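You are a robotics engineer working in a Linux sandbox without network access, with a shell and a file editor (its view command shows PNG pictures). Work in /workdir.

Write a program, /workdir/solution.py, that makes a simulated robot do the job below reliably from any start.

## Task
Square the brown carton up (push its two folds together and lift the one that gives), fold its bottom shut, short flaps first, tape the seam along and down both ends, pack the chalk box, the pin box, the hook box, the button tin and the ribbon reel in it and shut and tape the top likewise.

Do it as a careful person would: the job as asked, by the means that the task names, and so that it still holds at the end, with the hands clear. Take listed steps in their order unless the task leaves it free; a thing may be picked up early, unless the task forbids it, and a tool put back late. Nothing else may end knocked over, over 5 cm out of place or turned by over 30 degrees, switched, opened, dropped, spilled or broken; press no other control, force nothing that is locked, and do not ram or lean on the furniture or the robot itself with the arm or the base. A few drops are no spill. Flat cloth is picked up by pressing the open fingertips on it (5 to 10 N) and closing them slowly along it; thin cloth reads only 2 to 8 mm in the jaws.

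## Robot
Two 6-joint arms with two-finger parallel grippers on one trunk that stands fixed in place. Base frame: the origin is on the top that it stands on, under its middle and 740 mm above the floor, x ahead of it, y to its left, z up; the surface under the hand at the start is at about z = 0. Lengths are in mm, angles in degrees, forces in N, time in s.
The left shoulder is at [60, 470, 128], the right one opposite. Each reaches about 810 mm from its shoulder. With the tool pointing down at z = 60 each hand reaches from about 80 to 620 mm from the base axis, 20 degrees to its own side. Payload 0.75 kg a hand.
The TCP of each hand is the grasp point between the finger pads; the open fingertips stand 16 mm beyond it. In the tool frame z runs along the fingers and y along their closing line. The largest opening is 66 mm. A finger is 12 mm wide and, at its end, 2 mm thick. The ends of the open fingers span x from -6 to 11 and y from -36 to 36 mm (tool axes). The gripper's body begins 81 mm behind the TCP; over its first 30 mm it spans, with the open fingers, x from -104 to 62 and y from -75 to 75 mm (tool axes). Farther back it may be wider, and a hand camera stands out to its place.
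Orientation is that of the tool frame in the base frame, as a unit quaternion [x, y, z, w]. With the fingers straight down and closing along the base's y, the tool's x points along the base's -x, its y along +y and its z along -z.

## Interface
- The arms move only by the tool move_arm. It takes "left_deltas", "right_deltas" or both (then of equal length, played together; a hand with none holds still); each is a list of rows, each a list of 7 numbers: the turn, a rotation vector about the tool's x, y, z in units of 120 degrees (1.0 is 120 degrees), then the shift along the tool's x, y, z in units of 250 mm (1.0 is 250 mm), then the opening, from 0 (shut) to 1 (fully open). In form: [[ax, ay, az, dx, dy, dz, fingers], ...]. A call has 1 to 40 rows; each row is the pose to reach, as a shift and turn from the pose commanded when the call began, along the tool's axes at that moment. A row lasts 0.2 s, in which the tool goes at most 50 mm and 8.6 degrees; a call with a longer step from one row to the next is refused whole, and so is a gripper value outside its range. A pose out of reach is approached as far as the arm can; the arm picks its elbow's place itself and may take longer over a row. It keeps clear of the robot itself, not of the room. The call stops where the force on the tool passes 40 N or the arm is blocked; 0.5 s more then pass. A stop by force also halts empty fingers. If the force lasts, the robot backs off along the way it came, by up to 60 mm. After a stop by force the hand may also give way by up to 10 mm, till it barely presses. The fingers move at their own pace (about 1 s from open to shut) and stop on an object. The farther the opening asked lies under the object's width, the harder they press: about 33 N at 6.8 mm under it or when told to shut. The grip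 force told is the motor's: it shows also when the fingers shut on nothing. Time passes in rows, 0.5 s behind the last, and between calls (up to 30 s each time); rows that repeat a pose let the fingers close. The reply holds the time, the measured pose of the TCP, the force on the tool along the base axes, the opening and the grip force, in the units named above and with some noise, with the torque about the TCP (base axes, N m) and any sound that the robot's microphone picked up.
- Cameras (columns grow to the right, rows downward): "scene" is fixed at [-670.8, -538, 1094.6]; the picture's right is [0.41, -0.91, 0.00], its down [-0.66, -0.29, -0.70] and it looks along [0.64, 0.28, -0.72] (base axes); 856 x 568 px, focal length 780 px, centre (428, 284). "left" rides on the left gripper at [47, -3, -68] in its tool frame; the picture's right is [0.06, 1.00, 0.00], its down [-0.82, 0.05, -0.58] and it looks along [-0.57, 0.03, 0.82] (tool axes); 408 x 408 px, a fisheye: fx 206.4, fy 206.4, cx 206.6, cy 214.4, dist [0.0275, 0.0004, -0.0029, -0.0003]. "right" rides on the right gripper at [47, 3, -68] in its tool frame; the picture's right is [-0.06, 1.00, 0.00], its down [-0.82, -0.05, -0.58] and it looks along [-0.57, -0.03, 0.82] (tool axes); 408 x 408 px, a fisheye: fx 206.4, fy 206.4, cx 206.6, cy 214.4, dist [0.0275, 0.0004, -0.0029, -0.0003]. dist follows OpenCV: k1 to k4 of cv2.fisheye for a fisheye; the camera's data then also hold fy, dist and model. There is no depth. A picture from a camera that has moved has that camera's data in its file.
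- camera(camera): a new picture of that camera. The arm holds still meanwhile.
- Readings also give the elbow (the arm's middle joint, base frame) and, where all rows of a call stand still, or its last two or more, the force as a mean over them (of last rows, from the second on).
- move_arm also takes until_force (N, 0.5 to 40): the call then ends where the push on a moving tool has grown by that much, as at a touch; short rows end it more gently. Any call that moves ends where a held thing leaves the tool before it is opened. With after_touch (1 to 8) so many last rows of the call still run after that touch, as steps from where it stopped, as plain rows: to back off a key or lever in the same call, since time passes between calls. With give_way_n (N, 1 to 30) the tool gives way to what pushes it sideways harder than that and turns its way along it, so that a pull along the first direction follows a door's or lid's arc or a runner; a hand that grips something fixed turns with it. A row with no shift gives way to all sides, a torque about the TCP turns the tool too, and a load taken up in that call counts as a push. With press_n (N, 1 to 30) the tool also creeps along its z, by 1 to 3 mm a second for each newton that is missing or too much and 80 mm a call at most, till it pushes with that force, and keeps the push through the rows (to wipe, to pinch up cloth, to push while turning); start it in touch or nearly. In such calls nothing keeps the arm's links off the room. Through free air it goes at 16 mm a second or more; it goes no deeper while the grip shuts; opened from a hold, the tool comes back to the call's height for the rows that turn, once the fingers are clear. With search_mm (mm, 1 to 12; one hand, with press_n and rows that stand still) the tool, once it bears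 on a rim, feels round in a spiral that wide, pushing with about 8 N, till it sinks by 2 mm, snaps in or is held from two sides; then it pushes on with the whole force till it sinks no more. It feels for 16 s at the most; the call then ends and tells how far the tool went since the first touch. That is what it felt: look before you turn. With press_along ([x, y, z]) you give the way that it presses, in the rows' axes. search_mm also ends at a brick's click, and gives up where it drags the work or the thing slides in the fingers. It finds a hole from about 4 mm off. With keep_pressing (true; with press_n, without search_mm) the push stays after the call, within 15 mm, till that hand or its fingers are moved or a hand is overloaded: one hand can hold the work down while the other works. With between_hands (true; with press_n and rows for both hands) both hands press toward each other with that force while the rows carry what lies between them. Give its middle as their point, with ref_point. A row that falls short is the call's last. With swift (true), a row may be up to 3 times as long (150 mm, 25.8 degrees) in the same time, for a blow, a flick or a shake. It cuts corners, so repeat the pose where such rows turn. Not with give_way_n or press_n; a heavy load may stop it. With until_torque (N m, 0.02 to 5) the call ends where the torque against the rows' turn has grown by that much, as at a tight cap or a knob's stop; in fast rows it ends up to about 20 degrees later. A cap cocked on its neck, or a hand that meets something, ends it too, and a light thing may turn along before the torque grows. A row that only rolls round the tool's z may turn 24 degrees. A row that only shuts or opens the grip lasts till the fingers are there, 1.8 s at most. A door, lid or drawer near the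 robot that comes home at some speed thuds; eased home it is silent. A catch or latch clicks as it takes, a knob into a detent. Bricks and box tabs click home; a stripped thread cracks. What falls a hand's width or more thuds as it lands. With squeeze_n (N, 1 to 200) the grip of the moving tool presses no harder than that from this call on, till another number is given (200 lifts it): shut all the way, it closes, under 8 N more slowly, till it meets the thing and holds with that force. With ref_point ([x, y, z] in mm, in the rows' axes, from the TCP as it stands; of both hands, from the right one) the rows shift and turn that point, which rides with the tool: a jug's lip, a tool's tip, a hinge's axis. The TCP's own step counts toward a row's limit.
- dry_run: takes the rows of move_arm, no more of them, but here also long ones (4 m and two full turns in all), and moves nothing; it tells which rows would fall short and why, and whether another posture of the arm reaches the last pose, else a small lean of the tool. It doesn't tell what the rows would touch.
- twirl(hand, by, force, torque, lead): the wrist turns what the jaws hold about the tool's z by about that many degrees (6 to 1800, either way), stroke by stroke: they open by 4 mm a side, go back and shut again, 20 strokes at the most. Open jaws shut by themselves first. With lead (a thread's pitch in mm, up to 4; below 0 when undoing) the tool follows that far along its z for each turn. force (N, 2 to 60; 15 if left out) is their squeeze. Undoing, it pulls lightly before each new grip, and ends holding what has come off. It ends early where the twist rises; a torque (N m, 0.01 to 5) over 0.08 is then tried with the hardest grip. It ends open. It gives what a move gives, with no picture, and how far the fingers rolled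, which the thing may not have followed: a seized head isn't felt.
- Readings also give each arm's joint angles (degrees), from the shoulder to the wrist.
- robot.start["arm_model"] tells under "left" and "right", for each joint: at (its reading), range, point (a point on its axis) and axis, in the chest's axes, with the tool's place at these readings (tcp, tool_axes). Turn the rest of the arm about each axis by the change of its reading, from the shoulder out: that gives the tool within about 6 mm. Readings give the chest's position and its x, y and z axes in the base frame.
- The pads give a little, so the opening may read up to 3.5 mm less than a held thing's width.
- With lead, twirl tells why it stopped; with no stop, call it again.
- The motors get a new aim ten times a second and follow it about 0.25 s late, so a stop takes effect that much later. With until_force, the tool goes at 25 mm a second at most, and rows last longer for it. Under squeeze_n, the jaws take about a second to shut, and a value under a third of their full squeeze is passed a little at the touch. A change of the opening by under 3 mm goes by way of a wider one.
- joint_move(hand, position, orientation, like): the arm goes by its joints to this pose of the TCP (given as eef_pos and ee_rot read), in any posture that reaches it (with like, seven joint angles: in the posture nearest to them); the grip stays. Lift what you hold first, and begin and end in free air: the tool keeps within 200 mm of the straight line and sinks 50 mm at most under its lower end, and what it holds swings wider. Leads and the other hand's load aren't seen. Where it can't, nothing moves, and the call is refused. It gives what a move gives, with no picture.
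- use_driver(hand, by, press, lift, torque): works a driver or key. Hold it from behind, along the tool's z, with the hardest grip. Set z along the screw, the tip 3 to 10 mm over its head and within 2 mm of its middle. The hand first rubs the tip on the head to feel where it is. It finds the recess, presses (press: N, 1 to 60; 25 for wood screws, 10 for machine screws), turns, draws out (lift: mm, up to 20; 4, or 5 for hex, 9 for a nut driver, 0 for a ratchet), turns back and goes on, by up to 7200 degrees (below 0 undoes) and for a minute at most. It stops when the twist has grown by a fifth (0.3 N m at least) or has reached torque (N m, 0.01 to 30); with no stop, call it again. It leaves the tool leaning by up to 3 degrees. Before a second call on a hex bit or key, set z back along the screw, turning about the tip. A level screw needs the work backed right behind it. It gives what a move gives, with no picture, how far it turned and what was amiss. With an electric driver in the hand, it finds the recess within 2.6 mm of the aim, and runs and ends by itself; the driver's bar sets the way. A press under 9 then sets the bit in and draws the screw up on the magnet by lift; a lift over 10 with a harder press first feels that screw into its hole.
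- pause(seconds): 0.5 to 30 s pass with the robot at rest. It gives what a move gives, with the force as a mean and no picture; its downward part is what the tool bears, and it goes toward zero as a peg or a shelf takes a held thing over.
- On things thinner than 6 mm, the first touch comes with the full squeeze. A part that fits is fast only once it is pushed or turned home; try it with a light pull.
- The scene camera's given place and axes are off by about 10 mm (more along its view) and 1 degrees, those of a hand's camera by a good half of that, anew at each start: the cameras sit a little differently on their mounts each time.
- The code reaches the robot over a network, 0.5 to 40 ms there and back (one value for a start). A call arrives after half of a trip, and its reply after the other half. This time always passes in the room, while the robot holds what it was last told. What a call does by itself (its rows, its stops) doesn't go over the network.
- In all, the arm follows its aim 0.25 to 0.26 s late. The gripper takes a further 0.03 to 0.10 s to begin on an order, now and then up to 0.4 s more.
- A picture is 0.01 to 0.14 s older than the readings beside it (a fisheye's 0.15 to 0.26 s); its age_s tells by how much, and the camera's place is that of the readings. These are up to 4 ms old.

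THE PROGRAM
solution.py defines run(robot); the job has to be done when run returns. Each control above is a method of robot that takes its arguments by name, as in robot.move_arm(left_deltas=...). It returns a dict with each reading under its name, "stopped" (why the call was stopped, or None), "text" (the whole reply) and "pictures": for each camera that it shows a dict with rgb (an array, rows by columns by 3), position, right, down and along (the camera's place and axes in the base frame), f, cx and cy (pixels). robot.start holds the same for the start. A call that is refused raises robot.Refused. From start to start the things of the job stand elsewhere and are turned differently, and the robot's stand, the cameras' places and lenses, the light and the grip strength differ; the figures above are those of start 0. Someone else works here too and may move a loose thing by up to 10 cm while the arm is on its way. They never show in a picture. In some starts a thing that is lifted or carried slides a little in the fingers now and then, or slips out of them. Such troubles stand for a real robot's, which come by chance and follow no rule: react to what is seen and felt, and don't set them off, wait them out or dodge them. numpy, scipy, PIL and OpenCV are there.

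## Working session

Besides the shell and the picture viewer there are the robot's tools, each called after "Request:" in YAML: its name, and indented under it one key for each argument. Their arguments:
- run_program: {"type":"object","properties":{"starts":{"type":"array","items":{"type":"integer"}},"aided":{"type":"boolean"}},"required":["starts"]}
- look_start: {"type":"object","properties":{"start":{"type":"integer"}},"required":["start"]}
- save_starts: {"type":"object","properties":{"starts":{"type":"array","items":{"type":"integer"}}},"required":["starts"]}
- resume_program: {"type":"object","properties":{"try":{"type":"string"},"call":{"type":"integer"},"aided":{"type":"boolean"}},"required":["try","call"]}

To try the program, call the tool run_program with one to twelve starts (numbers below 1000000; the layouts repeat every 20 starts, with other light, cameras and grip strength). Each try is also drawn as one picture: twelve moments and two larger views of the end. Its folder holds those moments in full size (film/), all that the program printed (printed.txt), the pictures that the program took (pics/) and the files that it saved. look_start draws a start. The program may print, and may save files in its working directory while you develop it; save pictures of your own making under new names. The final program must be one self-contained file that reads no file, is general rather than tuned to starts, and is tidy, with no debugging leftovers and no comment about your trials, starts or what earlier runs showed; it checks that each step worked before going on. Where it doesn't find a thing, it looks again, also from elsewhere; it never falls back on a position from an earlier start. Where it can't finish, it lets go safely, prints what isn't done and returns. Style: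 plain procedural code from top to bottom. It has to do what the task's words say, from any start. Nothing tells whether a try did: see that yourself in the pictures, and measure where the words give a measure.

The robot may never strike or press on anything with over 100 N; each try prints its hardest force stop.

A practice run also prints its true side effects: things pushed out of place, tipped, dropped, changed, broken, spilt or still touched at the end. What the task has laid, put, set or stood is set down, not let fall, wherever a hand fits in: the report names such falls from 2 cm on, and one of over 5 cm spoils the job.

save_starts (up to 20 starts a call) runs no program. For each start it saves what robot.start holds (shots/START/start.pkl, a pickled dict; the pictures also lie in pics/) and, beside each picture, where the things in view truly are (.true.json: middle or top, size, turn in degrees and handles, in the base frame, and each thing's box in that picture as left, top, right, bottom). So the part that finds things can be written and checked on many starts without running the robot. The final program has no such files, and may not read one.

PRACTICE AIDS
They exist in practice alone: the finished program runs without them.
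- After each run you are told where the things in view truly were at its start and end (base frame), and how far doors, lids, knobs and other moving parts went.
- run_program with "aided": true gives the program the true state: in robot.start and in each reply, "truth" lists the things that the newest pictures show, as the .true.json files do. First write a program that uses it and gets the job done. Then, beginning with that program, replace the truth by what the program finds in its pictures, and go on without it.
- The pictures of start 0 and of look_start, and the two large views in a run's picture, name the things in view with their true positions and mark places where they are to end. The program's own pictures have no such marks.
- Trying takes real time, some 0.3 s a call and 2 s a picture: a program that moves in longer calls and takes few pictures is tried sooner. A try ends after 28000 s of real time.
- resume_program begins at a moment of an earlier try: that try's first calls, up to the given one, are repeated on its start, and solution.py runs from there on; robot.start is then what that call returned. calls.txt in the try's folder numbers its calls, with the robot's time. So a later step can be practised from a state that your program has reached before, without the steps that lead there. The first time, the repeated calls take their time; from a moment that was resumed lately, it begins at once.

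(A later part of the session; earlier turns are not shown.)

```bash
cd /workdir && cat src/p2.py
```

```text
# ---------------------------------------------------------------- finding a shape in pictures

View = namedtuple('View', 'p R hand focal centre dist hsv shades hidden')
Paint = namedtuple('Paint', 'hue spread saturation pale', defaults=[False])
Fit = namedtuple('Fit', 'pose values match')


def view_of(shot, hand):
    """A hand camera's picture, white-balanced on its grey parts. The black robot hides what is behind it."""
    rgb = cv2.GaussianBlur(shot['rgb'].astype(np.float32), (0, 0), 0.7)
    top = rgb.max(axis=2)
    grey = rgb[(rgb.min(axis=2) > 0.78 * top) & (top > 70) & (top < 252)]
    white = np.median(grey, axis=0) if len(grey) > 500 else np.full(3, 150, np.float32)
    rgb *= 1 + (white.mean() / white - 1) * np.clip((258 - top[..., None]) / 20, 0, 1)
    light = rgb.mean(axis=2, keepdims=True)
    hsv = cv2.cvtColor(rgb, cv2.COLOR_RGB2HSV)
    black = (top < 75) & (np.ptp(rgb, axis=2) < 9 + 0.2 * top)
    return View(*camera_pose(shot), hand, np.array([shot['f'], shot['fy']]), np.array([shot['cx'], shot['cy']]), shot['dist'], hsv,
                np.dstack([(rgb - light) / (light + 25), 0.6 * np.log(light + 25)]),
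                cv2.morphologyEx(black.astype(np.float32), cv2.MORPH_OPEN, np.ones((5, 5))))


def corrected(view, error):
    """The camera where it truly stands, given the errors of its arm."""
    mount = rig.mount[view.hand]
    R = view.R @ mount.R.T
    tool = bent(view.hand, Pose(view.p - R @ mount.p, R), error[:6])
    return view._replace(p=local(tool, *(mount.p + error[9:])), R=tool.R @ turn_by(error[6:9]) @ mount.R)


def fisheye(view, angle):
    return angle * np.polyval([*view.dist[::-1], 1], angle ** 2)


def project(view, points):
    ray = (points - view.p) @ view.R
    aside = np.hypot(ray[..., 0], ray[..., 1]) + 1e-9
    return view.centre + view.focal * ray[..., :2] * (fisheye(view, np.arctan2(aside, ray[..., 2])) / aside)[..., None]


def improved(misfit, change, doubt, weight, blur):
    """One robust least-squares step for unknowns that are each doubted by so much. Also returns the misfit that remains."""
    gaps = misfit(change)
    slopes = np.array([(misfit(change + nudged) - gaps) * 100 for nudged in np.diag(doubt / 100)]).T
    step = np.zeros(len(doubt))
    for _ in range(6):
        trust = weight / (1 + ((gaps + slopes @ step) / blur) ** 2) ** 2 / max(1, blur / 2) ** 2
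        step = -np.linalg.solve(slopes.T * trust @ slopes + np.eye(len(doubt)), slopes.T * trust @ gaps + change / doubt)
    return change + step * doubt, gaps + slopes @ step


def sample(image, pixels, outside=0.):
    flat = pixels.reshape(-1, pixels.shape[-2], 2).astype(np.float32)
    parts = [cv2.remap(image, flat[first:first + 30000], None, cv2.INTER_LINEAR, borderValue=outside)
             for first in range(0, len(flat), 30000)]
    return np.concatenate(parts).reshape(pixels.shape[:-1] + image.shape[2:])


def painted(view, paint):
    """1 where a picture has that colour, 0 where it has another and 0.5 where it is hidden."""
    hue, saturation = view.hsv[..., 0], view.hsv[..., 1]
    share = (np.clip((paint.spread - np.abs(wrapped(hue - paint.hue))) / 4 + 0.5, 0, 1)
             * np.clip(3 * saturation / paint.saturation - 2, 0, 1))
    if paint.pale:
        share = np.maximum(share, np.clip(3 - saturation / 0.06, 0, 1))
    return np.where(view.hidden > 0, 0.5, share).astype(np.float32)


def rim_points(faces):
    """Points along the sides of convex faces, and the step from each to the next."""
    points, steps = [], []
    for face in faces:
        count = 40 // len(face)
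        sides = np.roll(face, -1, axis=0) - face
        points.append((face + sides * (np.arange(count)[:, None, None] + 0.5) / count).reshape(-1, 3))
        steps.append(np.tile(sides / count, (count, 1)))
    return np.vstack(points), np.vstack(steps)


def first_hit(faces, eye, points):
    """How far towards each point a line of sight meets the nearest face: 1 at the point, infinite for none."""
    nearest = np.full(len(points), np.inf)
    for face in faces:
        normal = np.cross(face[1] - face[0], face[2] - face[1])
        share = (face[0] - eye) @ normal / ((points - eye) @ normal + 1e-9)
        inward = np.cross(normal, np.roll(face, -1, axis=0) - face)
        inside = ((eye + share[:, None] * (points - eye)) @ inward.T >= (face * inward).sum(axis=1)).all(axis=1)
        nearest = np.where(inside & (share > 0), np.minimum(nearest, share), nearest)
    return nearest


def rims_from(eye, faces):
    """The rim points; across each a unit vector, outwards on the silhouette; which are visible, and which on the silhouette."""
    points, steps = rim_points(faces)
    across = np.cross(steps, points - eye)
    across /= np.linalg.norm(across, axis=1, keepdims=True) + 1e-9
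    distance = np.linalg.norm(points - eye, axis=1)
    visible = first_hit(faces, eye, points) > 1 - 4 / distance
    ahead, behind = (np.isfinite(first_hit(faces, eye, points + across * side * distance[:, None] / 150)) for side in (1, -1))
    return points, np.where(ahead[:, None], -across, across), visible, visible & (ahead != behind)


def posed(pose, faces):
    return [pose.p + np.asarray(face, float) @ pose.R.T for face in faces]


def search(views, faces, paint, near, reach, swivel, step=10):
    """Tries level shifts and turns of a pose for that colour inside the shape's silhouette and another outside."""
    offsets = np.arange(-reach, reach + 1, step)
    shifts = np.array([[x, y, 0.] for x in offsets for y in offsets])
    probes = []
    for view in views:
        points, outwards, _, silhouette = rims_from(view.p, posed(near, faces))
        points, outwards = points[silhouette], outwards[silhouette]
        inner = np.vstack([points - outwards * step * 0.8, (points + points.mean(axis=0)) / 2])
        probes.append((view, cv2.GaussianBlur(painted(view, paint), (0, 0), 2), inner - near.p, points + outwards * step - near.p))
    best = (-np.inf, near)
    for angle in np.arange(-swivel, swivel + 1, 6):
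        R = turn(Z, angle)
        score = np.mean([sign * sample(mask, project(view, near.p + shifts[:, None] + part @ R.T), 0.5).mean(axis=1)
                         for view, mask, inner, outer in probes for sign, part in ((2, inner), (-2, outer))], axis=0)
        if score.max() > best[0]:
            best = (score.max(), Pose(near.p + shifts[score.argmax()], R @ near.R))
    return best[1]


def edges_near(view, mask, faces, blur):
    """For each rim point: the pixel of the likeliest edge across it, that direction, the edge's strength, and its weight."""
    points, across, visible, silhouette = rims_from(view.p, faces)
    pixels = project(view, points)
    along = project(view, points + rim_points(faces)[1] * 0.1) - pixels
    spacing = np.linalg.norm(along, axis=1, keepdims=True) + 1e-9
    normal = along[:, ::-1] * [1, -1] / spacing
    normal *= np.sign(((project(view, points + across) - pixels) * normal).sum(axis=1, keepdims=True))
    offsets = np.arange(-2.5 * blur - 3, 2.5 * blur + 3.1, 0.5)
    lines = pixels[:, None] + normal[:, None] * offsets[:, None]
    shades, colour = sample(view.shades, lines), sample(mask, lines)
    strength = np.linalg.norm(shades[:, 8:-4] - shades[:, 4:-8], axis=2)
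    strength = strength / (strength + 0.1)
    strength[silhouette] *= np.clip(0.4 + 0.8 * (colour[:, :-12] - colour[:, 12:]), 0.1, 1.2)[silhouette]
    hidden = cv2.dilate(sample(view.hidden, lines, 1.), np.ones((1, 13)))[:, 6:-6]
    score = strength * (hidden < 0.3) * np.exp(-0.5 * (offsets[6:-6] / blur) ** 2)
    peak = (strength >= cv2.dilate(strength, np.ones((1, 5)))) * score
    best = peak.argmax(axis=1)
    weight = (silhouette if blur > 5 else visible) * (hidden[:, hidden.shape[1] // 2] < 0.3) * np.minimum(1, 2 * spacing[:, 0])
    rows = np.arange(len(points))
    return lines[rows, best + 6], normal, peak[rows, best], weight


def refine(views, shape, paint, near, values=(), doubt=(), blurs=(9, 6, 4, 3, 2, 1.5, 1.5)):
    """Lays a shape's rims on the pictures' edges by its level pose and its own values. The match is the share that fits."""
    def state(change):
        return Pose(near.p + level(change), turn(Z, change[2]) @ near.R), np.add(values, change[3:])

    def faces(change):
        pose, own = state(change)
        return posed(pose, shape(*own))

    def misfit(change):
        points = rim_points(faces(change))[0]
        return ((np.concatenate([project(view, points) for view in views]) - targets) * normals).sum(axis=1)

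    masks = [painted(view, paint) for view in views]
    change = np.zeros(3 + len(values))
    for blur in blurs:
        found = [edges_near(view, mask, faces(change), blur) for view, mask in zip(views, masks)]
        targets, normals, strength, weight = map(np.concatenate, zip(*found))
        change, gaps = improved(misfit, change, np.array([40., 40., 20., *doubt]), weight * strength, blur)
    return Fit(*state(change), weight @ ((strength > 0.2) & (np.abs(gaps) < 1.5)) / (weight.sum() + 5))


def colour_patch(views, paint, near, reach):
    """The middle of the best lone patch of a colour, about as big as a fist, on the level of a point."""
    offsets = np.arange(-reach - 80, reach + 81, 4.)
    grid = near + X * offsets[:, None, None] + Y * offsets[None, :, None]
    shares = np.array([sample(painted(view, paint), project(view, grid), 0.5) for view in views])
    share = (shares * (shares != 0.5)).sum(axis=0) / ((shares != 0.5).sum(axis=0) + 0.2)
    score = (cv2.GaussianBlur(share, (0, 0), 4) - 1.5 * cv2.GaussianBlur(share, (0, 0), 10))[20:-20, 20:-20]
    return grid[20:-20, 20:-20][np.unravel_index(score.argmax(), score.shape)]


# ---------------------------------------------------------------- measuring the arms' errors

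# joint angles from which the hand cameras see the bench and the room, with the wrists turned every way
SURVEY = [(5, 5, 60, 35, 110, 20), (20, -10, 75, 25, 100, 45), (30, -15, 90, 40, 70, 60), (40, 10, 60, 0, 118, 140),
          (45, 15, 50, 20, 118, 70), (50, -10, 80, 0, 90, 0), (55, -10, 90, -40, 65, -30), (55, -5, 70, -30, 100, -70),
          (60, 10, 60, 10, 112, -40), (35, 5, 55, -20, 115, -40)]
ARM_DOUBT = np.array([0.7, 0.5, 0.5, 2.3, 1.8, 2., 0.5, 0.5, 0.5, 4., 4., 7.])


def look(hand):
    return corrected(view_of(rig.robot.camera(camera=hand)['pictures'][hand], hand), rig.error[hand])


def landmarks(view):
    """The picture's distinctive spots: their directions in the camera's axes and their descriptions."""
    grey = np.clip((view.shades[..., 3] - 1.95) * 175, 0, 255).astype(np.uint8)
    clear = (cv2.dilate(view.hidden, np.ones((7, 7))) == 0).astype(np.uint8)
    spots, marks = cv2.SIFT_create(700, contrastThreshold=0.02, enable_precise_upscale=True).detectAndCompute(grey, clear)
    flat = (np.array([spot.pt for spot in spots]) - view.centre) / view.focal
    radius, angles = np.linalg.norm(flat, axis=1) + 1e-9, np.linspace(0, 1.6, 400)
    angle = np.interp(radius, fisheye(view, angles), angles)
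    return np.column_stack([flat * (np.sin(angle) / radius)[:, None], np.cos(angle)]), np.sqrt(marks / marks.sum(axis=1, keepdims=True))


def shared_landmarks(views):
    """For each spot that shows in two pictures: the numbers of the pictures, and its direction in each."""
    found = [landmarks(view) for view in views]
    pairs, directions = [], []
    for i, j in combinations(range(len(views)), 2):
        (rays, marks), (other_rays, other_marks) = found[i], found[j]
        one, other, baseline = rays @ views[i].R.T, other_rays @ views[j].R.T, unit(views[j].p - views[i].p)
        plane = np.cross(baseline, one)
        may_meet = ((np.abs(plane @ other.T) < 0.2 * np.linalg.norm(plane, axis=1, keepdims=True))
                    & ((one @ baseline)[:, None] > other @ baseline - 0.2) & (one @ other.T > 0))
        unlike = np.sqrt(np.abs(2 - 2 * may_meet * (marks @ other_marks.T)))
        best, (least, second) = unlike.argmin(axis=1), np.partition(unlike, 1, axis=1)[:, :2].T
        sure = (least < np.minimum(0.75 * second, 0.45)) & (unlike.argmin(axis=0)[best] == np.arange(len(best)))
        pairs += [(i, j)] * sure.sum()
        directions += zip(rays[sure], other_rays[best[sure]])
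    return np.array(pairs), np.array(directions)


def arm_errors(views):
    """The errors under which the lines of sight to shared spots meet, and how many of them then do."""
    pairs, directions = shared_landmarks(views)

    def misfit(change):
        cameras = [corrected(view, change[:12] if view.hand == LEFT else change[12:]) for view in views]
        places, axes = np.array([camera.p for camera in cameras])[pairs], np.array([camera.R for camera in cameras])[pairs]
        rays = np.einsum('nvij,nvj->nvi', axes, directions)
        planes = np.cross((places[:, 1] - places[:, 0])[:, None], rays)
        return views[0].focal[0] * (planes[:, 0] * rays[:, 1]).sum(axis=1) / np.linalg.norm(planes, axis=(1, 2))

    change = np.zeros(24)
    for blur in (20, 12, 8, 5, 3, 2, 1.5, 1, 0.7, 0.7):
        change, gaps = improved(misfit, change, np.tile(ARM_DOUBT, 2), 0.6, blur)
    return {LEFT: change[:12], RIGHT: change[12:]}, np.abs(gaps) < 1


def calibrate():
    """Finds the errors of the joints and camera mounts from a look round."""
    nudge(RIGHT, Z * (345 - rig.aim[RIGHT].p[2]))
    views = []
    for change in (0, [-4, 0, 0, 5, -8, -15]):
        for q in SURVEY:
            swing(**{hand: pose_for(hand, np.add(q, change)) for hand in SHOULDER}, hold=2)
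            views += [look(hand) for hand in SHOULDER]
        errors, met = arm_errors(views)
        if met.sum() > 1000 and met.mean() > 0.5:
            rig.error = errors
            rig.aim = {hand: bent(hand, pose, errors[hand][:6]) for hand, pose in rig.aim.items()}
            return
    raise Trouble('the pictures do not tell where the hands truly are')


# ---------------------------------------------------------------- the things

HALF_LENGTH, HALF_WIDTH, FLAP = 114., 79., 75.  # the carton from outside
BOTTOM_UP, UPRIGHT = 121., 48.  # height of the walls' middle
SHORT_CREASE, LONG_CREASE, LID = 41.5, 45.5, 49.  # above the walls' middle
BOARD = np.array([135., 100., 12.])  # half length, half width, height
GUN_HEIGHT = 29.
GUN_GRIP = 50.  # ahead of the handle's middle; a drooping gun then comes to rest with its handle under the hand's bracket
HUB, ROLLER = np.array([131., 26.5, 0.]), np.array([236., -34., GUN_HEIGHT])  # from the middle of the gun's handle
BROWN, RED, GUN_COLOURS = Paint(33, 14, 0.2), Paint(0, 15, 0.25), Paint(18, 30, 0.6)
Item = namedtuple('Item', 'length width height round paint')
ITEMS = {'chalk box': Item(62., 55., 28., False, Paint(52, 10, 0.2)), 'button tin': Item(56., 56., 28., True, RED),
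         'hook box': Item(60., 45., 25., False, Paint(145, 30, 0.15)), 'ribbon reel': Item(56., 56., 28., True, Paint(322, 17, 0.2, pale=True)),
         'pin box': Item(66., 42., 22., False, Paint(215, 25, 0.2))}


def oblong(first, last, half_width, *heights):
    return [np.array([[first, -half_width, z], [last, -half_width, z], [last, half_width, z], [first, half_width, z]]) for z in heights]


def disc(centre, radius, *heights):
    return [np.array([[centre[0] + radius * cos(angle), centre[1] + radius * sin(angle), z] for angle in range(0, 360, 18)])
            for z in heights]


def board_shape():
    return oblong(-BOARD[0], BOARD[0], BOARD[1], 0, BOARD[2])


def item_shape(size):
    if size.round:
        return disc(Z, size.width / 2, 0, size.height)
    return oblong(-size.length / 2, size.length / 2, size.width / 2, 0, size.height)


def gun_shape(neck=70):
    """The red hub and handle, then the roll of tape."""
    return disc(HUB, 37.3, 54.3) + oblong(-60, neck, 11, 20, 38) + disc(HUB, 53.5, 4, 54)


def sleeve_shape(angle):
    """The carton lying on a long wall, its short walls at an angle to it."""
    lean = 150 * np.array([cos(angle), 0, sin(angle)]) + Z * 4
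    ends = np.array([[-112., 0, 2], [112., 0, 2]])
    ring = [ends[0], ends[1], ends[1] + lean, ends[0] + lean, ends[0]]
    return [np.array([one - Y * 119, other - Y * 119, other + Y * 119, one + Y * 119]) for one, other in zip(ring, ring[1:])]


def carton_shape(middle, shear, left, right, far, near):
    """The standing carton with its upper flaps at these angles: 0 is upright and 90 shut."""
    across = np.array([sin(shear), cos(shear), 0])
    faces = []
    for out, along, crease, angle in ((across * 78, X * 113, LONG_CREASE, left), (-across * 78, X * 113, LONG_CREASE, right),
                                      (X * 113, across * 78, SHORT_CREASE, far), (-X * 113, across * 78, SHORT_CREASE, near)):
        top, inwards = out + Z * (middle + crease + 1), -unit(out - unit(along) * (out @ unit(along)))
        faces.append(np.array([out - along, out + along, top + along, top - along]))
        tip, along = top + (FLAP + 1) * (Z * cos(angle) + inwards * sin(angle)), along - unit(along) * 4
        faces.append(np.array([top - along, top + along, tip + along, tip - along]))
    return faces


def fit_board(views, near, reach, swivel):
    return refine(views, board_shape, BROWN, search(views, board_shape(), BROWN, near, reach, swivel))


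def fit_item(views, name, near, reach):
    """Finds it by its colour, which its sides may lack in the shade."""
    size = ITEMS[name]
    shape, colour = item_shape(size), size.paint._replace(pale=False)
    starts = [Pose(colour_patch(views, colour, near.p + Z * size.height, reach) - Z * size.height, near.R)]
    if not size.round:
        found = [search(views, faces, colour, starts[0], 16, 90, 4) for faces in (shape, shape[1:])]
        starts = [Pose(pose.p, turn(Z, angle) @ pose.R) for pose in found for angle in (0, 90)]
    return max((refine(views, lambda: shape, size.paint, pose, blurs=(5, 4, 3, 2, 1.5, 1.5)) for pose in starts), key=lambda fit: fit.match)


def fit_sleeve(views, near, reach, swivel, angles):
    return max((refine(views, sleeve_shape, BROWN, search(views, sleeve_shape(angle), BROWN, near, reach, swivel), [angle], [angle / 8])
                for angle in angles), key=lambda fit: fit.match)


def fit_carton(views, near, reach, swivel, middle, flaps):
    def shape(*values):
        return carton_shape(middle, *values)

    values = [0, *flaps]
    return refine(views, shape, BROWN, search(views, shape(*values), BROWN, near, reach, swivel), values, [4, 10, 10, 10, 10])


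def fit_gun(views, near, reach, swivel):
    pose = search(views, gun_shape()[:3], RED, near, reach, swivel)
    return refine(views, gun_shape, RED, search(views, gun_shape()[:3], RED, pose, 12, 6, 4), blurs=(4, 3, 3, 2, 2, 1.5, 1.5))


def gun_grasp(gun):
    ahead = gun.R[:, 0]
    return Pose(local(gun, GUN_GRIP, 0, GUN_HEIGHT), slanted(ahead, 39, ahead))


def fit_grip(view, tool):
    """The held gun's pose in the tool's frame. It may have drooped round the fingertips, or slid between them."""
    lying = placed(0, 0, 0)
    grasp = gun_grasp(lying)

    def drooped(angle, rise):
        return Pose(grasp.p + Z * rise - turn(Y, angle) @ grasp.p, turn(Y, angle))

    view = view._replace(**chained(grasp, inverse(tool), view)._asdict())
    best = max((refine([view], lambda *own: posed(drooped(*own), gun_shape(100)), GUN_COLOURS, lying, [angle, 0], [8, 4],
                       (20, 14, 9, 6, 4, 3, 2, 2)) for angle in (0, 7, 14)), key=lambda fit: fit.match)
    return best._replace(pose=chained(inverse(grasp), best.pose, drooped(*best.values)))


# ---------------------------------------------------------------- looking

def viewpoint(hand, target, distance, slant, aside=0, camera_side=None):
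    """A tool pose that looks at a point, slanted away from the shoulder as near to the wish as the arm allows, and from aside."""
    back = unit(level(SHOULDER[hand] - target))
    ahead = np.cross(Z, back) * MIRROR[hand]
    poses = []
    for change in sorted(range(-40, 41, 5), key=abs):
        R = pointing(-Z - back * tan(slant + change) - ahead * tan(aside), back if camera_side is None else camera_side)
        poses.append(Pose(target - R[:, 2] * distance, R))
    return max(poses, key=lambda pose: min(joint_room(hand, pose), 9))


def look_from(**poses):
    for hand in poses:
        rig.opening[hand] = FULL_OPENING
    swing(**poses, hold=2)
    return [look(hand) for hand in poses]


def see(name, take, fit, near, sure=True):
    """Fits a thing to pictures taken of its likely place. Where it isn't there, it searches widely and looks from elsewhere."""
    for aside in (0, 10, -8, 16, 4):
        views = take(near, aside)
        found = fit(views, near, 40, 18) if sure else None
        if not sure or found.match < 0.65:
            wide = fit(views, near, 150, 60 if sure else 90)
            found = wide if not sure or wide.match > found.match + 0.1 else found
        if found.match > 0.5 and apart(found.pose, near)[0] < 70:
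            return found, views
        if found.match > 0.4:
            near, sure = found.pose, True
    raise Trouble(f'the {name} is not to be seen')


def look_down_on(place, aside, distance=300):
    """Two pictures by the left hand, as a shiny top may glare in one."""
    return (look_from(left=viewpoint(LEFT, place.p, distance, -10, aside))
            + look_from(left=viewpoint(LEFT, place.p, distance, 10, aside + 15, X + Y)))


def on_board(board, point):
    return (np.abs((point - board.p) @ board.R)[:2] < BOARD[:2]).all()


def item_fitter(name, board):
    def fit(views, place, reach, swivel=0):
        item = fit_item(views, name, Pose(level(place.p) + Z * BOARD[2], place.R), reach)
        return item if on_board(board, item.pose.p) else fit_item(views, name, shifted(item.pose, -Z * BOARD[2]), 20)
    return fit


def see_item(name, near, board):
    return see(name, lambda place, aside: look_down_on(place, aside, 220), item_fitter(name, board), near)[0].pose


def see_goods(near, names, sure=True):
    """The board, and the named items on or beside it."""
    found, views = see('board', look_down_on, fit_board, near, sure)
    board, items = alike(found.pose, near), {}
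    for name in names:
        found = item_fitter(name, board)(views, board, 240)
        items[name] = found.pose if found.match > 0.5 else see_item(name, found.pose if found.match > 0.3 else board, board)
    return board, items


def see_sleeve(near, angles, sure=True):
    """The lying carton, and the angle to which it is open."""
    def take(place, aside):
        spot = local(place, 60, 0, 70 * sin(angles[0]))
        return look_from(right=viewpoint(RIGHT, spot, 310, 0, aside, -X))

    found, _ = see('carton', take, lambda *where: fit_sleeve(*where, angles), near, sure)
    return found.pose, found.values[0]


def see_carton(near, middle, flaps, hands=(LEFT, RIGHT)):
    """The standing carton, and the angles of its left, right, far and near flap."""
    def take(place, aside):
        return look_from(**{hand: viewpoint(hand, local(place, z=middle + 40), 280, 30, aside + 10) for hand in hands})

    found, _ = see('carton', take, lambda *where: fit_carton(*where, middle, flaps), near)
    return found.pose, found.values[1:]


def see_gun(near, sure=True):
    def take(place, aside):
        return look_from(right=viewpoint(RIGHT, local(place, 100), 270, 0, aside))

    return see('tape gun', take, fit_gun, near, sure)[0].pose


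def see_grip():
    """The held gun's pose in the tool's frame."""
    for _ in range(2):
        found = fit_grip(look(RIGHT), pose_of(RIGHT))
        if found.match > 0.45:
            return found.pose
        nudge(RIGHT, Z * 15, hold=2)
    raise Trouble('the tape gun is not in the hand')
```

```bash
cd /workdir && sed -n 1,360p src/p3.py
```

```text
# ---------------------------------------------------------------- sliding things about

WORK = placed(200, -20, 15)  # where both hands reach the carton and the tape gun passes the camera pole
STATIONS = [(x, y) for x in range(130, 251, 15) for y in range(180, 331, 15)]  # for the board, left of the carton


def drag(ways, force):
    """Presses the fingertips of one or both hands on a thing and slides it along their ways. It takes two hands to turn it."""
    swing(**{hand: shifted(way[0], Z * 70) for hand, way in ways.items()})
    move(**{hand: shifted(way[0], Z * 20) for hand, way in ways.items()})
    settle(*ways)
    for hand in ways:
        touch(hand, -Z, 45)
    give = {hand: Z * (rig.aim[hand].p[2] - way[0].p[2]) for hand, way in ways.items()}
    if max(offset[2] for offset in give.values()) < 14:
        paths = {hand: ways[hand][:1] * 3 + path + path[-1:] * 2 for hand, path in in_steps(ways, 30, 6).items()}
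        for step in range(1, min(len(path) for path in paths.values())):
            for hand, path in paths.items():
                softness = min(1.2, (np.linalg.norm(level(path[step].p - SHOULDER[hand])) / 420) ** 2)
                give[hand] = (give[hand] + 0.7 * level(path[step - 1].p - pose_of(hand).p) * (step > 2)
                              - Z * softness * np.clip(force - force_on(hand)[2], -10, 10))
            move(**{hand: shifted(path[step], give[hand]) for hand, path in paths.items()}, mm=15, deg=3)
    move(**{hand: [Pose(pose_of(hand).p + Z * rise, rig.aim[hand].R) for rise in (5, 70)] for hand in ways})


def fingers_on(hand, pose, spot, side):
    """Fingertips on a spot of a thing with the camera towards one of its sides; they slant where that helps the arm."""
    point, side = local(pose, *spot), pose.R @ side
    inward = level(SHOULDER[hand] - point)
    slant = np.interp(np.linalg.norm(inward), [170, 300, 500, 600], [22, 0, 0, -18]) * (side @ unit(inward))
    return tips_at(point, slanted(side, slant, side))


def slide(hand, spot, side, way, opening, force):
    """Drags a thing by one spot through a list of its poses."""
    rig.opening[hand] = opening
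    drag({hand: [fingers_on(hand, pose, spot, side) for pose in way]}, force)


def towards_shoulder(hand, pose, spot):
    return pose.R.T @ unit(level(SHOULDER[hand] - local(pose, *spot)))


def gap_to(name, item, points):
    """Level distance of points from an item's outline."""
    size = ITEMS[name]
    offset = ((points - item.p) @ item.R)[..., :2]
    if size.round:
        return np.linalg.norm(offset, axis=-1) - size.width / 2
    beyond = np.abs(offset) - [size.length / 2, size.width / 2]
    return np.linalg.norm(np.maximum(beyond, 0), axis=-1) + np.minimum(beyond.max(axis=-1), 0)


def free_spot(board, items, way):
    """A place on the board with room for two fingertips, from which a pull does not turn it; and the camera's side."""
    side = Y * np.sign(board.R[:, 1] @ (Y - X))
    travel = board.R.T @ (way[-1].p - board.p)

    def worth(spot):
        tips = spot + np.outer([-32, 32], X)
        room = [(BOARD[:2] - np.abs(tips[:, :2])).min() + 10, 24]
        room += [gap_to(name, item, board.p + tips @ board.R.T).min() for name, item in items.items()]
        return min(room) - 0.001 * abs(np.cross(spot, travel)[2]) - 0.01 * np.linalg.norm(spot[:2])

    def arm_room(spot):
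        poses = [shifted(fingers_on(LEFT, pose, spot, side), Z * 70) for pose in way]
        return min(0, *[min(2 * joint_room(LEFT, pose) - 6, base_room(LEFT, pose)) for pose in poses])

    spots = sorted((np.array([x, y, BOARD[2]]) for x in range(-100, 101, 10) for y in range(-70, 71, 5)), key=worth)
    return max(spots[-100:], key=lambda spot: worth(spot) + arm_room(spot)), side


def carried(items, board, place):
    """Where the items come to lie when the board is moved."""
    R = place.R @ board.R.T
    return {name: Pose(place.p + R @ (item.p - board.p), R @ item.R) if item.p[2] > 0 else item for name, item in items.items()}


def outline(pose, first, last, half_width):
    corners = [local(pose, x, y * half_width) for x, y in ((first, -1), (last, -1), (last, 1), (first, 1), (first, -1))]
    return np.vstack([np.linspace(*side, 12) for side in zip(corners, corners[1:])])


def board_room(board, items, taken):
    """The board's least clearance from the points taken, the pole, the left arm's base and the back of the table."""
    beyond = np.abs((np.vstack([taken, [[48, 0, 0], [34, 34, 0], [0, 48, 0]]]) - board.p) @ board.R)[:, :2] - BOARD[:2]
    edge = outline(board, -BOARD[0], BOARD[0], BOARD[1])
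    room = [beyond.max(axis=1).min(), (np.interp(edge[:, 1], [190, 260], [375, 320]) - edge[:, 0]).min()]
    return min(room + [gap_to(name, item, SHOULDER[LEFT]) - 95 for name, item in items.items()])


def slide_board(board, items, worth, enough, stations):
    """Slides the board to where it is worth most, till it is worth enough; returns it and the items as they then lie."""
    for attempt in range(5):
        places = [placed(x, y, yaw_of(board)) for x, y in stations]
        if worth(board, items) > enough:
            return board, items
        goal = max(places, key=lambda place: worth(place, carried(items, board, place)) - 0.02 * apart(place, board)[0])
        if worth(board, items) > worth(goal, carried(items, board, goal)) - 4 - 3 * attempt:
            return board, items
        way = [board, goal]
        if apart(board, goal)[0] > 150:
            low = min(way, key=lambda pose: pose.p[1])
            way.insert(1, placed(min(low.p[0], 215), max(low.p[1], 110), yaw_of(board)))
        slide(LEFT, *free_spot(board, items, way), way, 62, 18)
        board, items = see_goods(goal, items)
    raise Trouble('the board does not slide to its place')


def clear_board(board, items):
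    """Makes room for squaring the carton up."""
    taken = np.vstack([outline(SQUARING, -140, 260, 122), outline(WORK, -HALF_LENGTH, HALF_LENGTH, HALF_WIDTH + 30)])
    under_hand = outline(SQUARING, -285, -235, 42)

    def worth(place, goods):
        return min(25, board_room(place, goods, taken), *[gap_to(name, item, under_hand).min() for name, item in goods.items()])

    return slide_board(board, items, worth, 8, STATIONS)[0]


def return_board(home, board):
    slide_board(*see_goods(board, []), lambda place, items: -apart(place, home)[0], -15, [home.p[:2]])


# ---------------------------------------------------------------- squaring up

SQUARING = placed(183, -45, -121)  # the wall that lies on the table, with the flat carton between pole and leaflet


def turning_grip(way):
    """The right hand's way on the flat carton: as far from the left fold as the arm's base, the pole and the leaflet allow."""
    def poses(x, y):
        return [tips_at(local(pose, x, y, 13), SQUARING.R @ slanted(X, 3, X)) for pose in way]

    def worth(spot):
        room = [min(base_room(RIGHT, pose) - 15, pose.p[0] - 70, 215 - pose.p[0]) for pose in poses(*spot)]
        return spot[0] + 10 * min(0, *room)

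    return poses(*max(((x, y) for x in range(60, 221, 20) for y in range(-80, 81, 20) if x > 130 or abs(y) > 50), key=worth))


def bring_sleeve(sleeve):
    """Slides the flat carton, whose x runs from its left fold to its right one, to where it is squared up."""
    for attempt in range(5):
        distance, angle = apart(sleeve, SQUARING)
        if distance < 9 + 2 * attempt and angle < 4 + attempt:
            return sleeve
        if sleeve.p[1] < -230:
            way = [sleeve, placed(70 + 0.4 * sleeve.p[0], -205, yaw_of(sleeve))]
            spot = [-35, 0, 12]
            slide(RIGHT, spot, towards_shoulder(RIGHT, sleeve, spot), way, FULL_OPENING, 10)
        else:
            way = [sleeve, SQUARING]
            if sleeve.p[1] < -140:
                way.insert(1, placed(148, -130, (yaw_of(sleeve) + 3 * yaw_of(SQUARING)) / 4))
            rig.opening.update(left=0, right=0)
            drag({LEFT: [tips_at(local(pose, -90, 5, 9), SQUARING.R @ slanted(X, 33, -X)) for pose in way],
                  RIGHT: turning_grip(way)}, 10)
            nudge(LEFT, Z * 80 + Y * 130)
        sleeve, _ = see_sleeve(way[-1], [2])
    raise Trouble('the flat carton does not slide to its place')


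def squeeze_folds(u, start, force):
    """The right hand pushes the carton against the left one, keeping its height and line, till it bears with a force."""
    backstop = pose_of(LEFT).p
    for _ in range(24):
        off = start.p - pose_of(RIGHT).p
        push = force_on(RIGHT) @ u
        if push > force or off @ u > 65:
            return push > force
        given, backstop = level(backstop - pose_of(LEFT).p), pose_of(LEFT).p
        move(left=shifted(rig.aim[LEFT], given * 2 + u * 1.5 * (push > 5)),
             right=shifted(rig.aim[RIGHT], -u * (3 if push > 5 else 6) + (off - u * (off @ u)) * 0.8), mm=5)
    return False


def lift_fold(force):
    """Lifts the right fold round the left one, keeping up the squeeze, till it gives; else lays it down again."""
    span, way_back = np.linalg.norm(tips_of(RIGHT) - tips_of(LEFT)), []
    for _ in range(16):
        line = tips_of(RIGHT) - tips_of(LEFT)
        if np.linalg.norm(line) < span - 7:
            return True
        along = unit(line)
        way_back.insert(0, Pose(pose_of(RIGHT).p - along * 6, rig.aim[RIGHT].R))
        nudge(RIGHT, unit(Z - along * along[2]) * 12 - along * np.clip(force - force_on(RIGHT) @ along, -4, 4) * 0.7, mm=7)
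    move(right=way_back, mm=15)
    return False


def open_sleeve(sleeve, angle, height):
    """Pushes the two folds together and lifts the right one till the walls stand about square. Returns the right hinge.

    A flat carton gives most readily where the right fingertip meets it at the height of the crease."""
    u, v = sleeve.R[:, 0], sleeve.R[:, 1]
    flat = angle < 8
    left = tips_at(local(sleeve, -126, -12), slanted(u, 42, -v))
    right = tips_at(local(sleeve, 132 + 151 * cos(angle), -12, 0 if flat else 151 * sin(angle) - 3), slanted(-u, 4, u))
    rig.opening.update(left=0, right=0)
    swing(left=shifted(left, Z * 100), right=shifted(right, Z * 100))
    move(left=shifted(left, Z * 25), right=shifted(right, Z * 25))
    settle(LEFT, RIGHT)
    touch(LEFT, -Z, 45)
    left = Pose(left.p + Z * (pose_of(LEFT).p[2] - 4 - left.p[2]), left.R)
    if flat:
        touch(RIGHT, -Z, 45)
        right = Pose(right.p + Z * (pose_of(RIGHT).p[2] + height - right.p[2]), right.R)
    move(left=left, right=right, hold=1)
    settle(RIGHT)
    squeezed = squeeze_folds(u, right, 23 if flat else 5)
    fold = Pose(pose_of(RIGHT).p - level(pose_of(LEFT).p), right.R)
    if not squeezed or flat and not lift_fold(26):
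        move(**{hand: [Pose(pose_of(hand).p + u * away + Z * rise, rig.aim[hand].R) for rise in (3, 100)]
                for hand, away in ((LEFT, -6), (RIGHT, 6))}, mm=20)
        return None
    backstop, reached = level(pose_of(LEFT).p), np.degrees(np.arcsin(min(1, tips_of(RIGHT)[2] / 150)))
    left = Pose(backstop + Z * left.p[2] + u * 6, left.R)
    for now in [step for step in (20, 30, 45, 60, 75) if step > reached + 5] + [84]:
        arc = 150 * (u * (cos(now) - cos(angle)) + Z * (sin(now) - sin(angle)))
        move(left=left, right=shifted(fold, backstop + arc - u * 6), mm=8, hold=1)
    return level(pose_of(LEFT).p) + u * 238


def overbend(hinge, u):
    """Leans the walls over as far as they go, so that they spring back to square. Returns where the right hinge ends."""
    R = slanted(u, 26, u)

    def at(angle, sink):
        return tips_at(hinge + 153 * (u * cos(angle) + Z * sin(angle)) + u * 6 - Z * (6 + sink), R)

    move(right=[at(90, 0), at(97, 8)], deg=4, mm=8, hold=1)
    out = shifted(rig.aim[LEFT], Z * 40 - u * 30)
    move(left=[out, shifted(out, Z * 130 - u * 80)], mm=20)
    move(right=[at(105, 10), at(115, 10)], mm=8)
    move(right=[at(125, 10), at(135, 10), at(150, 10)], mm=5, until_force=15)
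    hinge = level(pose_of(RIGHT).p + R[:, 2] * 16) + u * 102
    wait(25)
    move(right=[at(angle, min(8, (angle - 110) / 2)) for angle in (130, 120, 110, 100, 88, 76)], mm=10)
    nudge(RIGHT, Z * 80 + u * 20)
    return hinge


def square_up():
    """Returns the pose of the wall that the opened carton lies on."""
    sleeve, angle = see_sleeve(placed(150, -270, -100), [2], sure=False)
    for height in (7.5, 5, 9, 7, 3):
        if angle < 8:
            sleeve = bring_sleeve(sleeve)
        u = sleeve.R[:, 0]
        hinge = open_sleeve(sleeve, angle, height)
        if hinge is not None:
            sleeve = Pose(overbend(hinge, u) - u * 112, sleeve.R)
        sleeve, angle = see_sleeve(sleeve, [2, 25, 55] if hinge is None else [90, 55, 25, 2])
        if abs(angle - 92) < 12:
            return sleeve
    raise Trouble('the carton does not stay square')


def push_past_pole(sleeve):
    """Pushes the opened carton along till the right hand can get at its bottom flaps."""
    u = sleeve.R[:, 0]
    travel = (sleeve.p[1] + 160) / -u[1]
    start = tips_at(local(sleeve, -134, 0, 35), slanted(u, 43, -u))
    rig.opening[LEFT] = FULL_OPENING
    swing(left=shifted(start, Z * 60 - u * 20))
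    move(left=start)
    settle(LEFT)
    nudge(LEFT, u * (travel + 18), mm=12, hold=1)
    nudge(LEFT, Z * 110 + Y * 230 + X * 60)
    return see_sleeve(shifted(sleeve, u * travel), [85])


def stand_on_top(sleeve, angle):
    """Takes the lying carton by its upper bottom flap and stands it at the work place, bottom up."""
    centre = local(sleeve, 151 * cos(angle), 0, 151 * sin(angle) - 73)
    hold = np.array([20., -100., 77.])
    grip = pointing([-sin(35) * cos(12), cos(35) * cos(12), -sin(12)], X)
    grasp = Pose(centre + sleeve.R @ hold, sleeve.R @ grip)
    before = shifted(grasp, grasp.R[:, 2] * -70)
    rig.opening[RIGHT] = FULL_OPENING
    swing(right=shifted(before, Z * 50 - Y * 40))
    move(right=before)
    settle(RIGHT)
    move(right=grasp, hold=1)
    set_jaws(RIGHT, 0, squeeze_n=200)
    swivel = wrapped(yaw_of(WORK) + 180 - yaw_of(sleeve))
    path = []
    for tipped, moved, turned in ((20, 0, 0), (45, 0.1, 0), (70, 0.4, 0), (90, 0.8, 0.2), (90, 1, 0.6), (90, 1, 1)):
        R = turn(Z, swivel * turned) @ sleeve.R @ turn(X, -tipped)
        point = sleeve.p + (WORK.p - sleeve.p) * moved + Z * (120 * sin(tipped) + 79 * cos(tipped) + 20)
        path.append(Pose(point + R @ hold, R @ turn(X, min(12, tipped / 5)) @ grip))
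    move(right=path, mm=20, deg=6)
    settle(RIGHT)
    nudge(RIGHT, -Z * 20, mm=6, hold=1)
    set_jaws(RIGHT, 40)
    nudge(RIGHT, Z * 70)


# ---------------------------------------------------------------- flaps

def on_both_sides(at, steps):
    """Poses for both hands; side is 1 for the left hand and -1 for the right one."""
    return {hand: [at(side, *np.atleast_1d(step)) for step in steps] for hand, side in ((LEFT, 1), (RIGHT, -1))}


def swing_both(at, step):
    swing(**{hand: way[0] for hand, way in on_both_sides(at, [step]).items()})


def spread_long_flaps(box, middle, last):
    """Bends them outwards, which makes room for the hands. Each open hand straddles a flap."""
    def at(side, angle, rise=0):
        out = box.R[:, 1] * side
        tip = (local(box, 0, 73 * side, middle + LONG_CREASE + rise)
               + 45 * (Z * cos(angle) + out * sin(angle)) + 3 * (Z * sin(angle) - out * cos(angle)))
        return tips_at(tip + 33 * (out * cos(10) - Z * sin(10)), slanted(-out, 10, box.R[:, 0]))

    rig.opening.update(left=FULL_OPENING, right=FULL_OPENING)
    swing_both(at, (-25, 70))
    move(**on_both_sides(at, [(-25, 50)]))
    settle(LEFT, RIGHT)
    move(**on_both_sides(at, [(-25, 5)]), mm=15)
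    settle(LEFT, RIGHT)
    move(**on_both_sides(at, np.linspace(-10, last, 8)), mm=7, hold=1)
    wait(2)
    move(**on_both_sides(at, [last - 25, last - 50, (last - 65, 20), (last - 65, 80)]), mm=15)


# fingertips on their way round a short flap: inwards from the crease, height over it, slant of the hand. At first the
# finger's back overhangs the flap's edge like a wedge, which presses the carton on the table.
SHORT_FLAP_ARC = [(-45, 54, -20), (-22, 50, -20), (0, 40, -20), (16, 30, -12), (32, 17, 2), (42, 2, 16), (43, -14, 16),
                  (34, -30, 10), (22, -40, 4)]


def fold_short_flaps(box, middle, seconds):
    """Both at once, and far down into the carton, so that they spring back level."""
    def at(side, inwards, height, slant):
        out, own = box.R[:, 0] * side, box.R[:, 1] * side
        return tips_at(local(box, (110 - inwards) * side, 0, middle + SHORT_CREASE + height),
                       pointing(-Z - out * tan(slant) - own * tan(19), own))

    rig.opening.update(left=0, right=0)
    swing_both(at, (-40, 115, -20))
    move(**on_both_sides(at, SHORT_FLAP_ARC[:1]))
    settle(LEFT, RIGHT)
    follow(**on_both_sides(at, SHORT_FLAP_ARC[1:]))
    wait(seconds)
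    move(**on_both_sides(at, [(34, -25, 10), (44, 0, 14), (44, 40, 14), (30, 115, 0)]), mm=12)


def bring_to_work(box, middle, flaps):
    """Both hands pinch the spread long flaps and slide the carton to the work place. The left hand keeps its hold."""
    def at(side, place, angles, back=0):
        out, angle = place.R[:, 1] * side, -angles[0 if side > 0 else 1]
        R = slanted(-out, 20, place.R[:, 0])
        return Pose(local(place, 0, 77 * side, middle + LONG_CREASE) + (Z * cos(angle) + out * sin(angle)) * 54 - R[:, 2] * back, R)

    def both(*where):
        return {LEFT: [at(1, *where)], RIGHT: [at(-1, *where)]}
```

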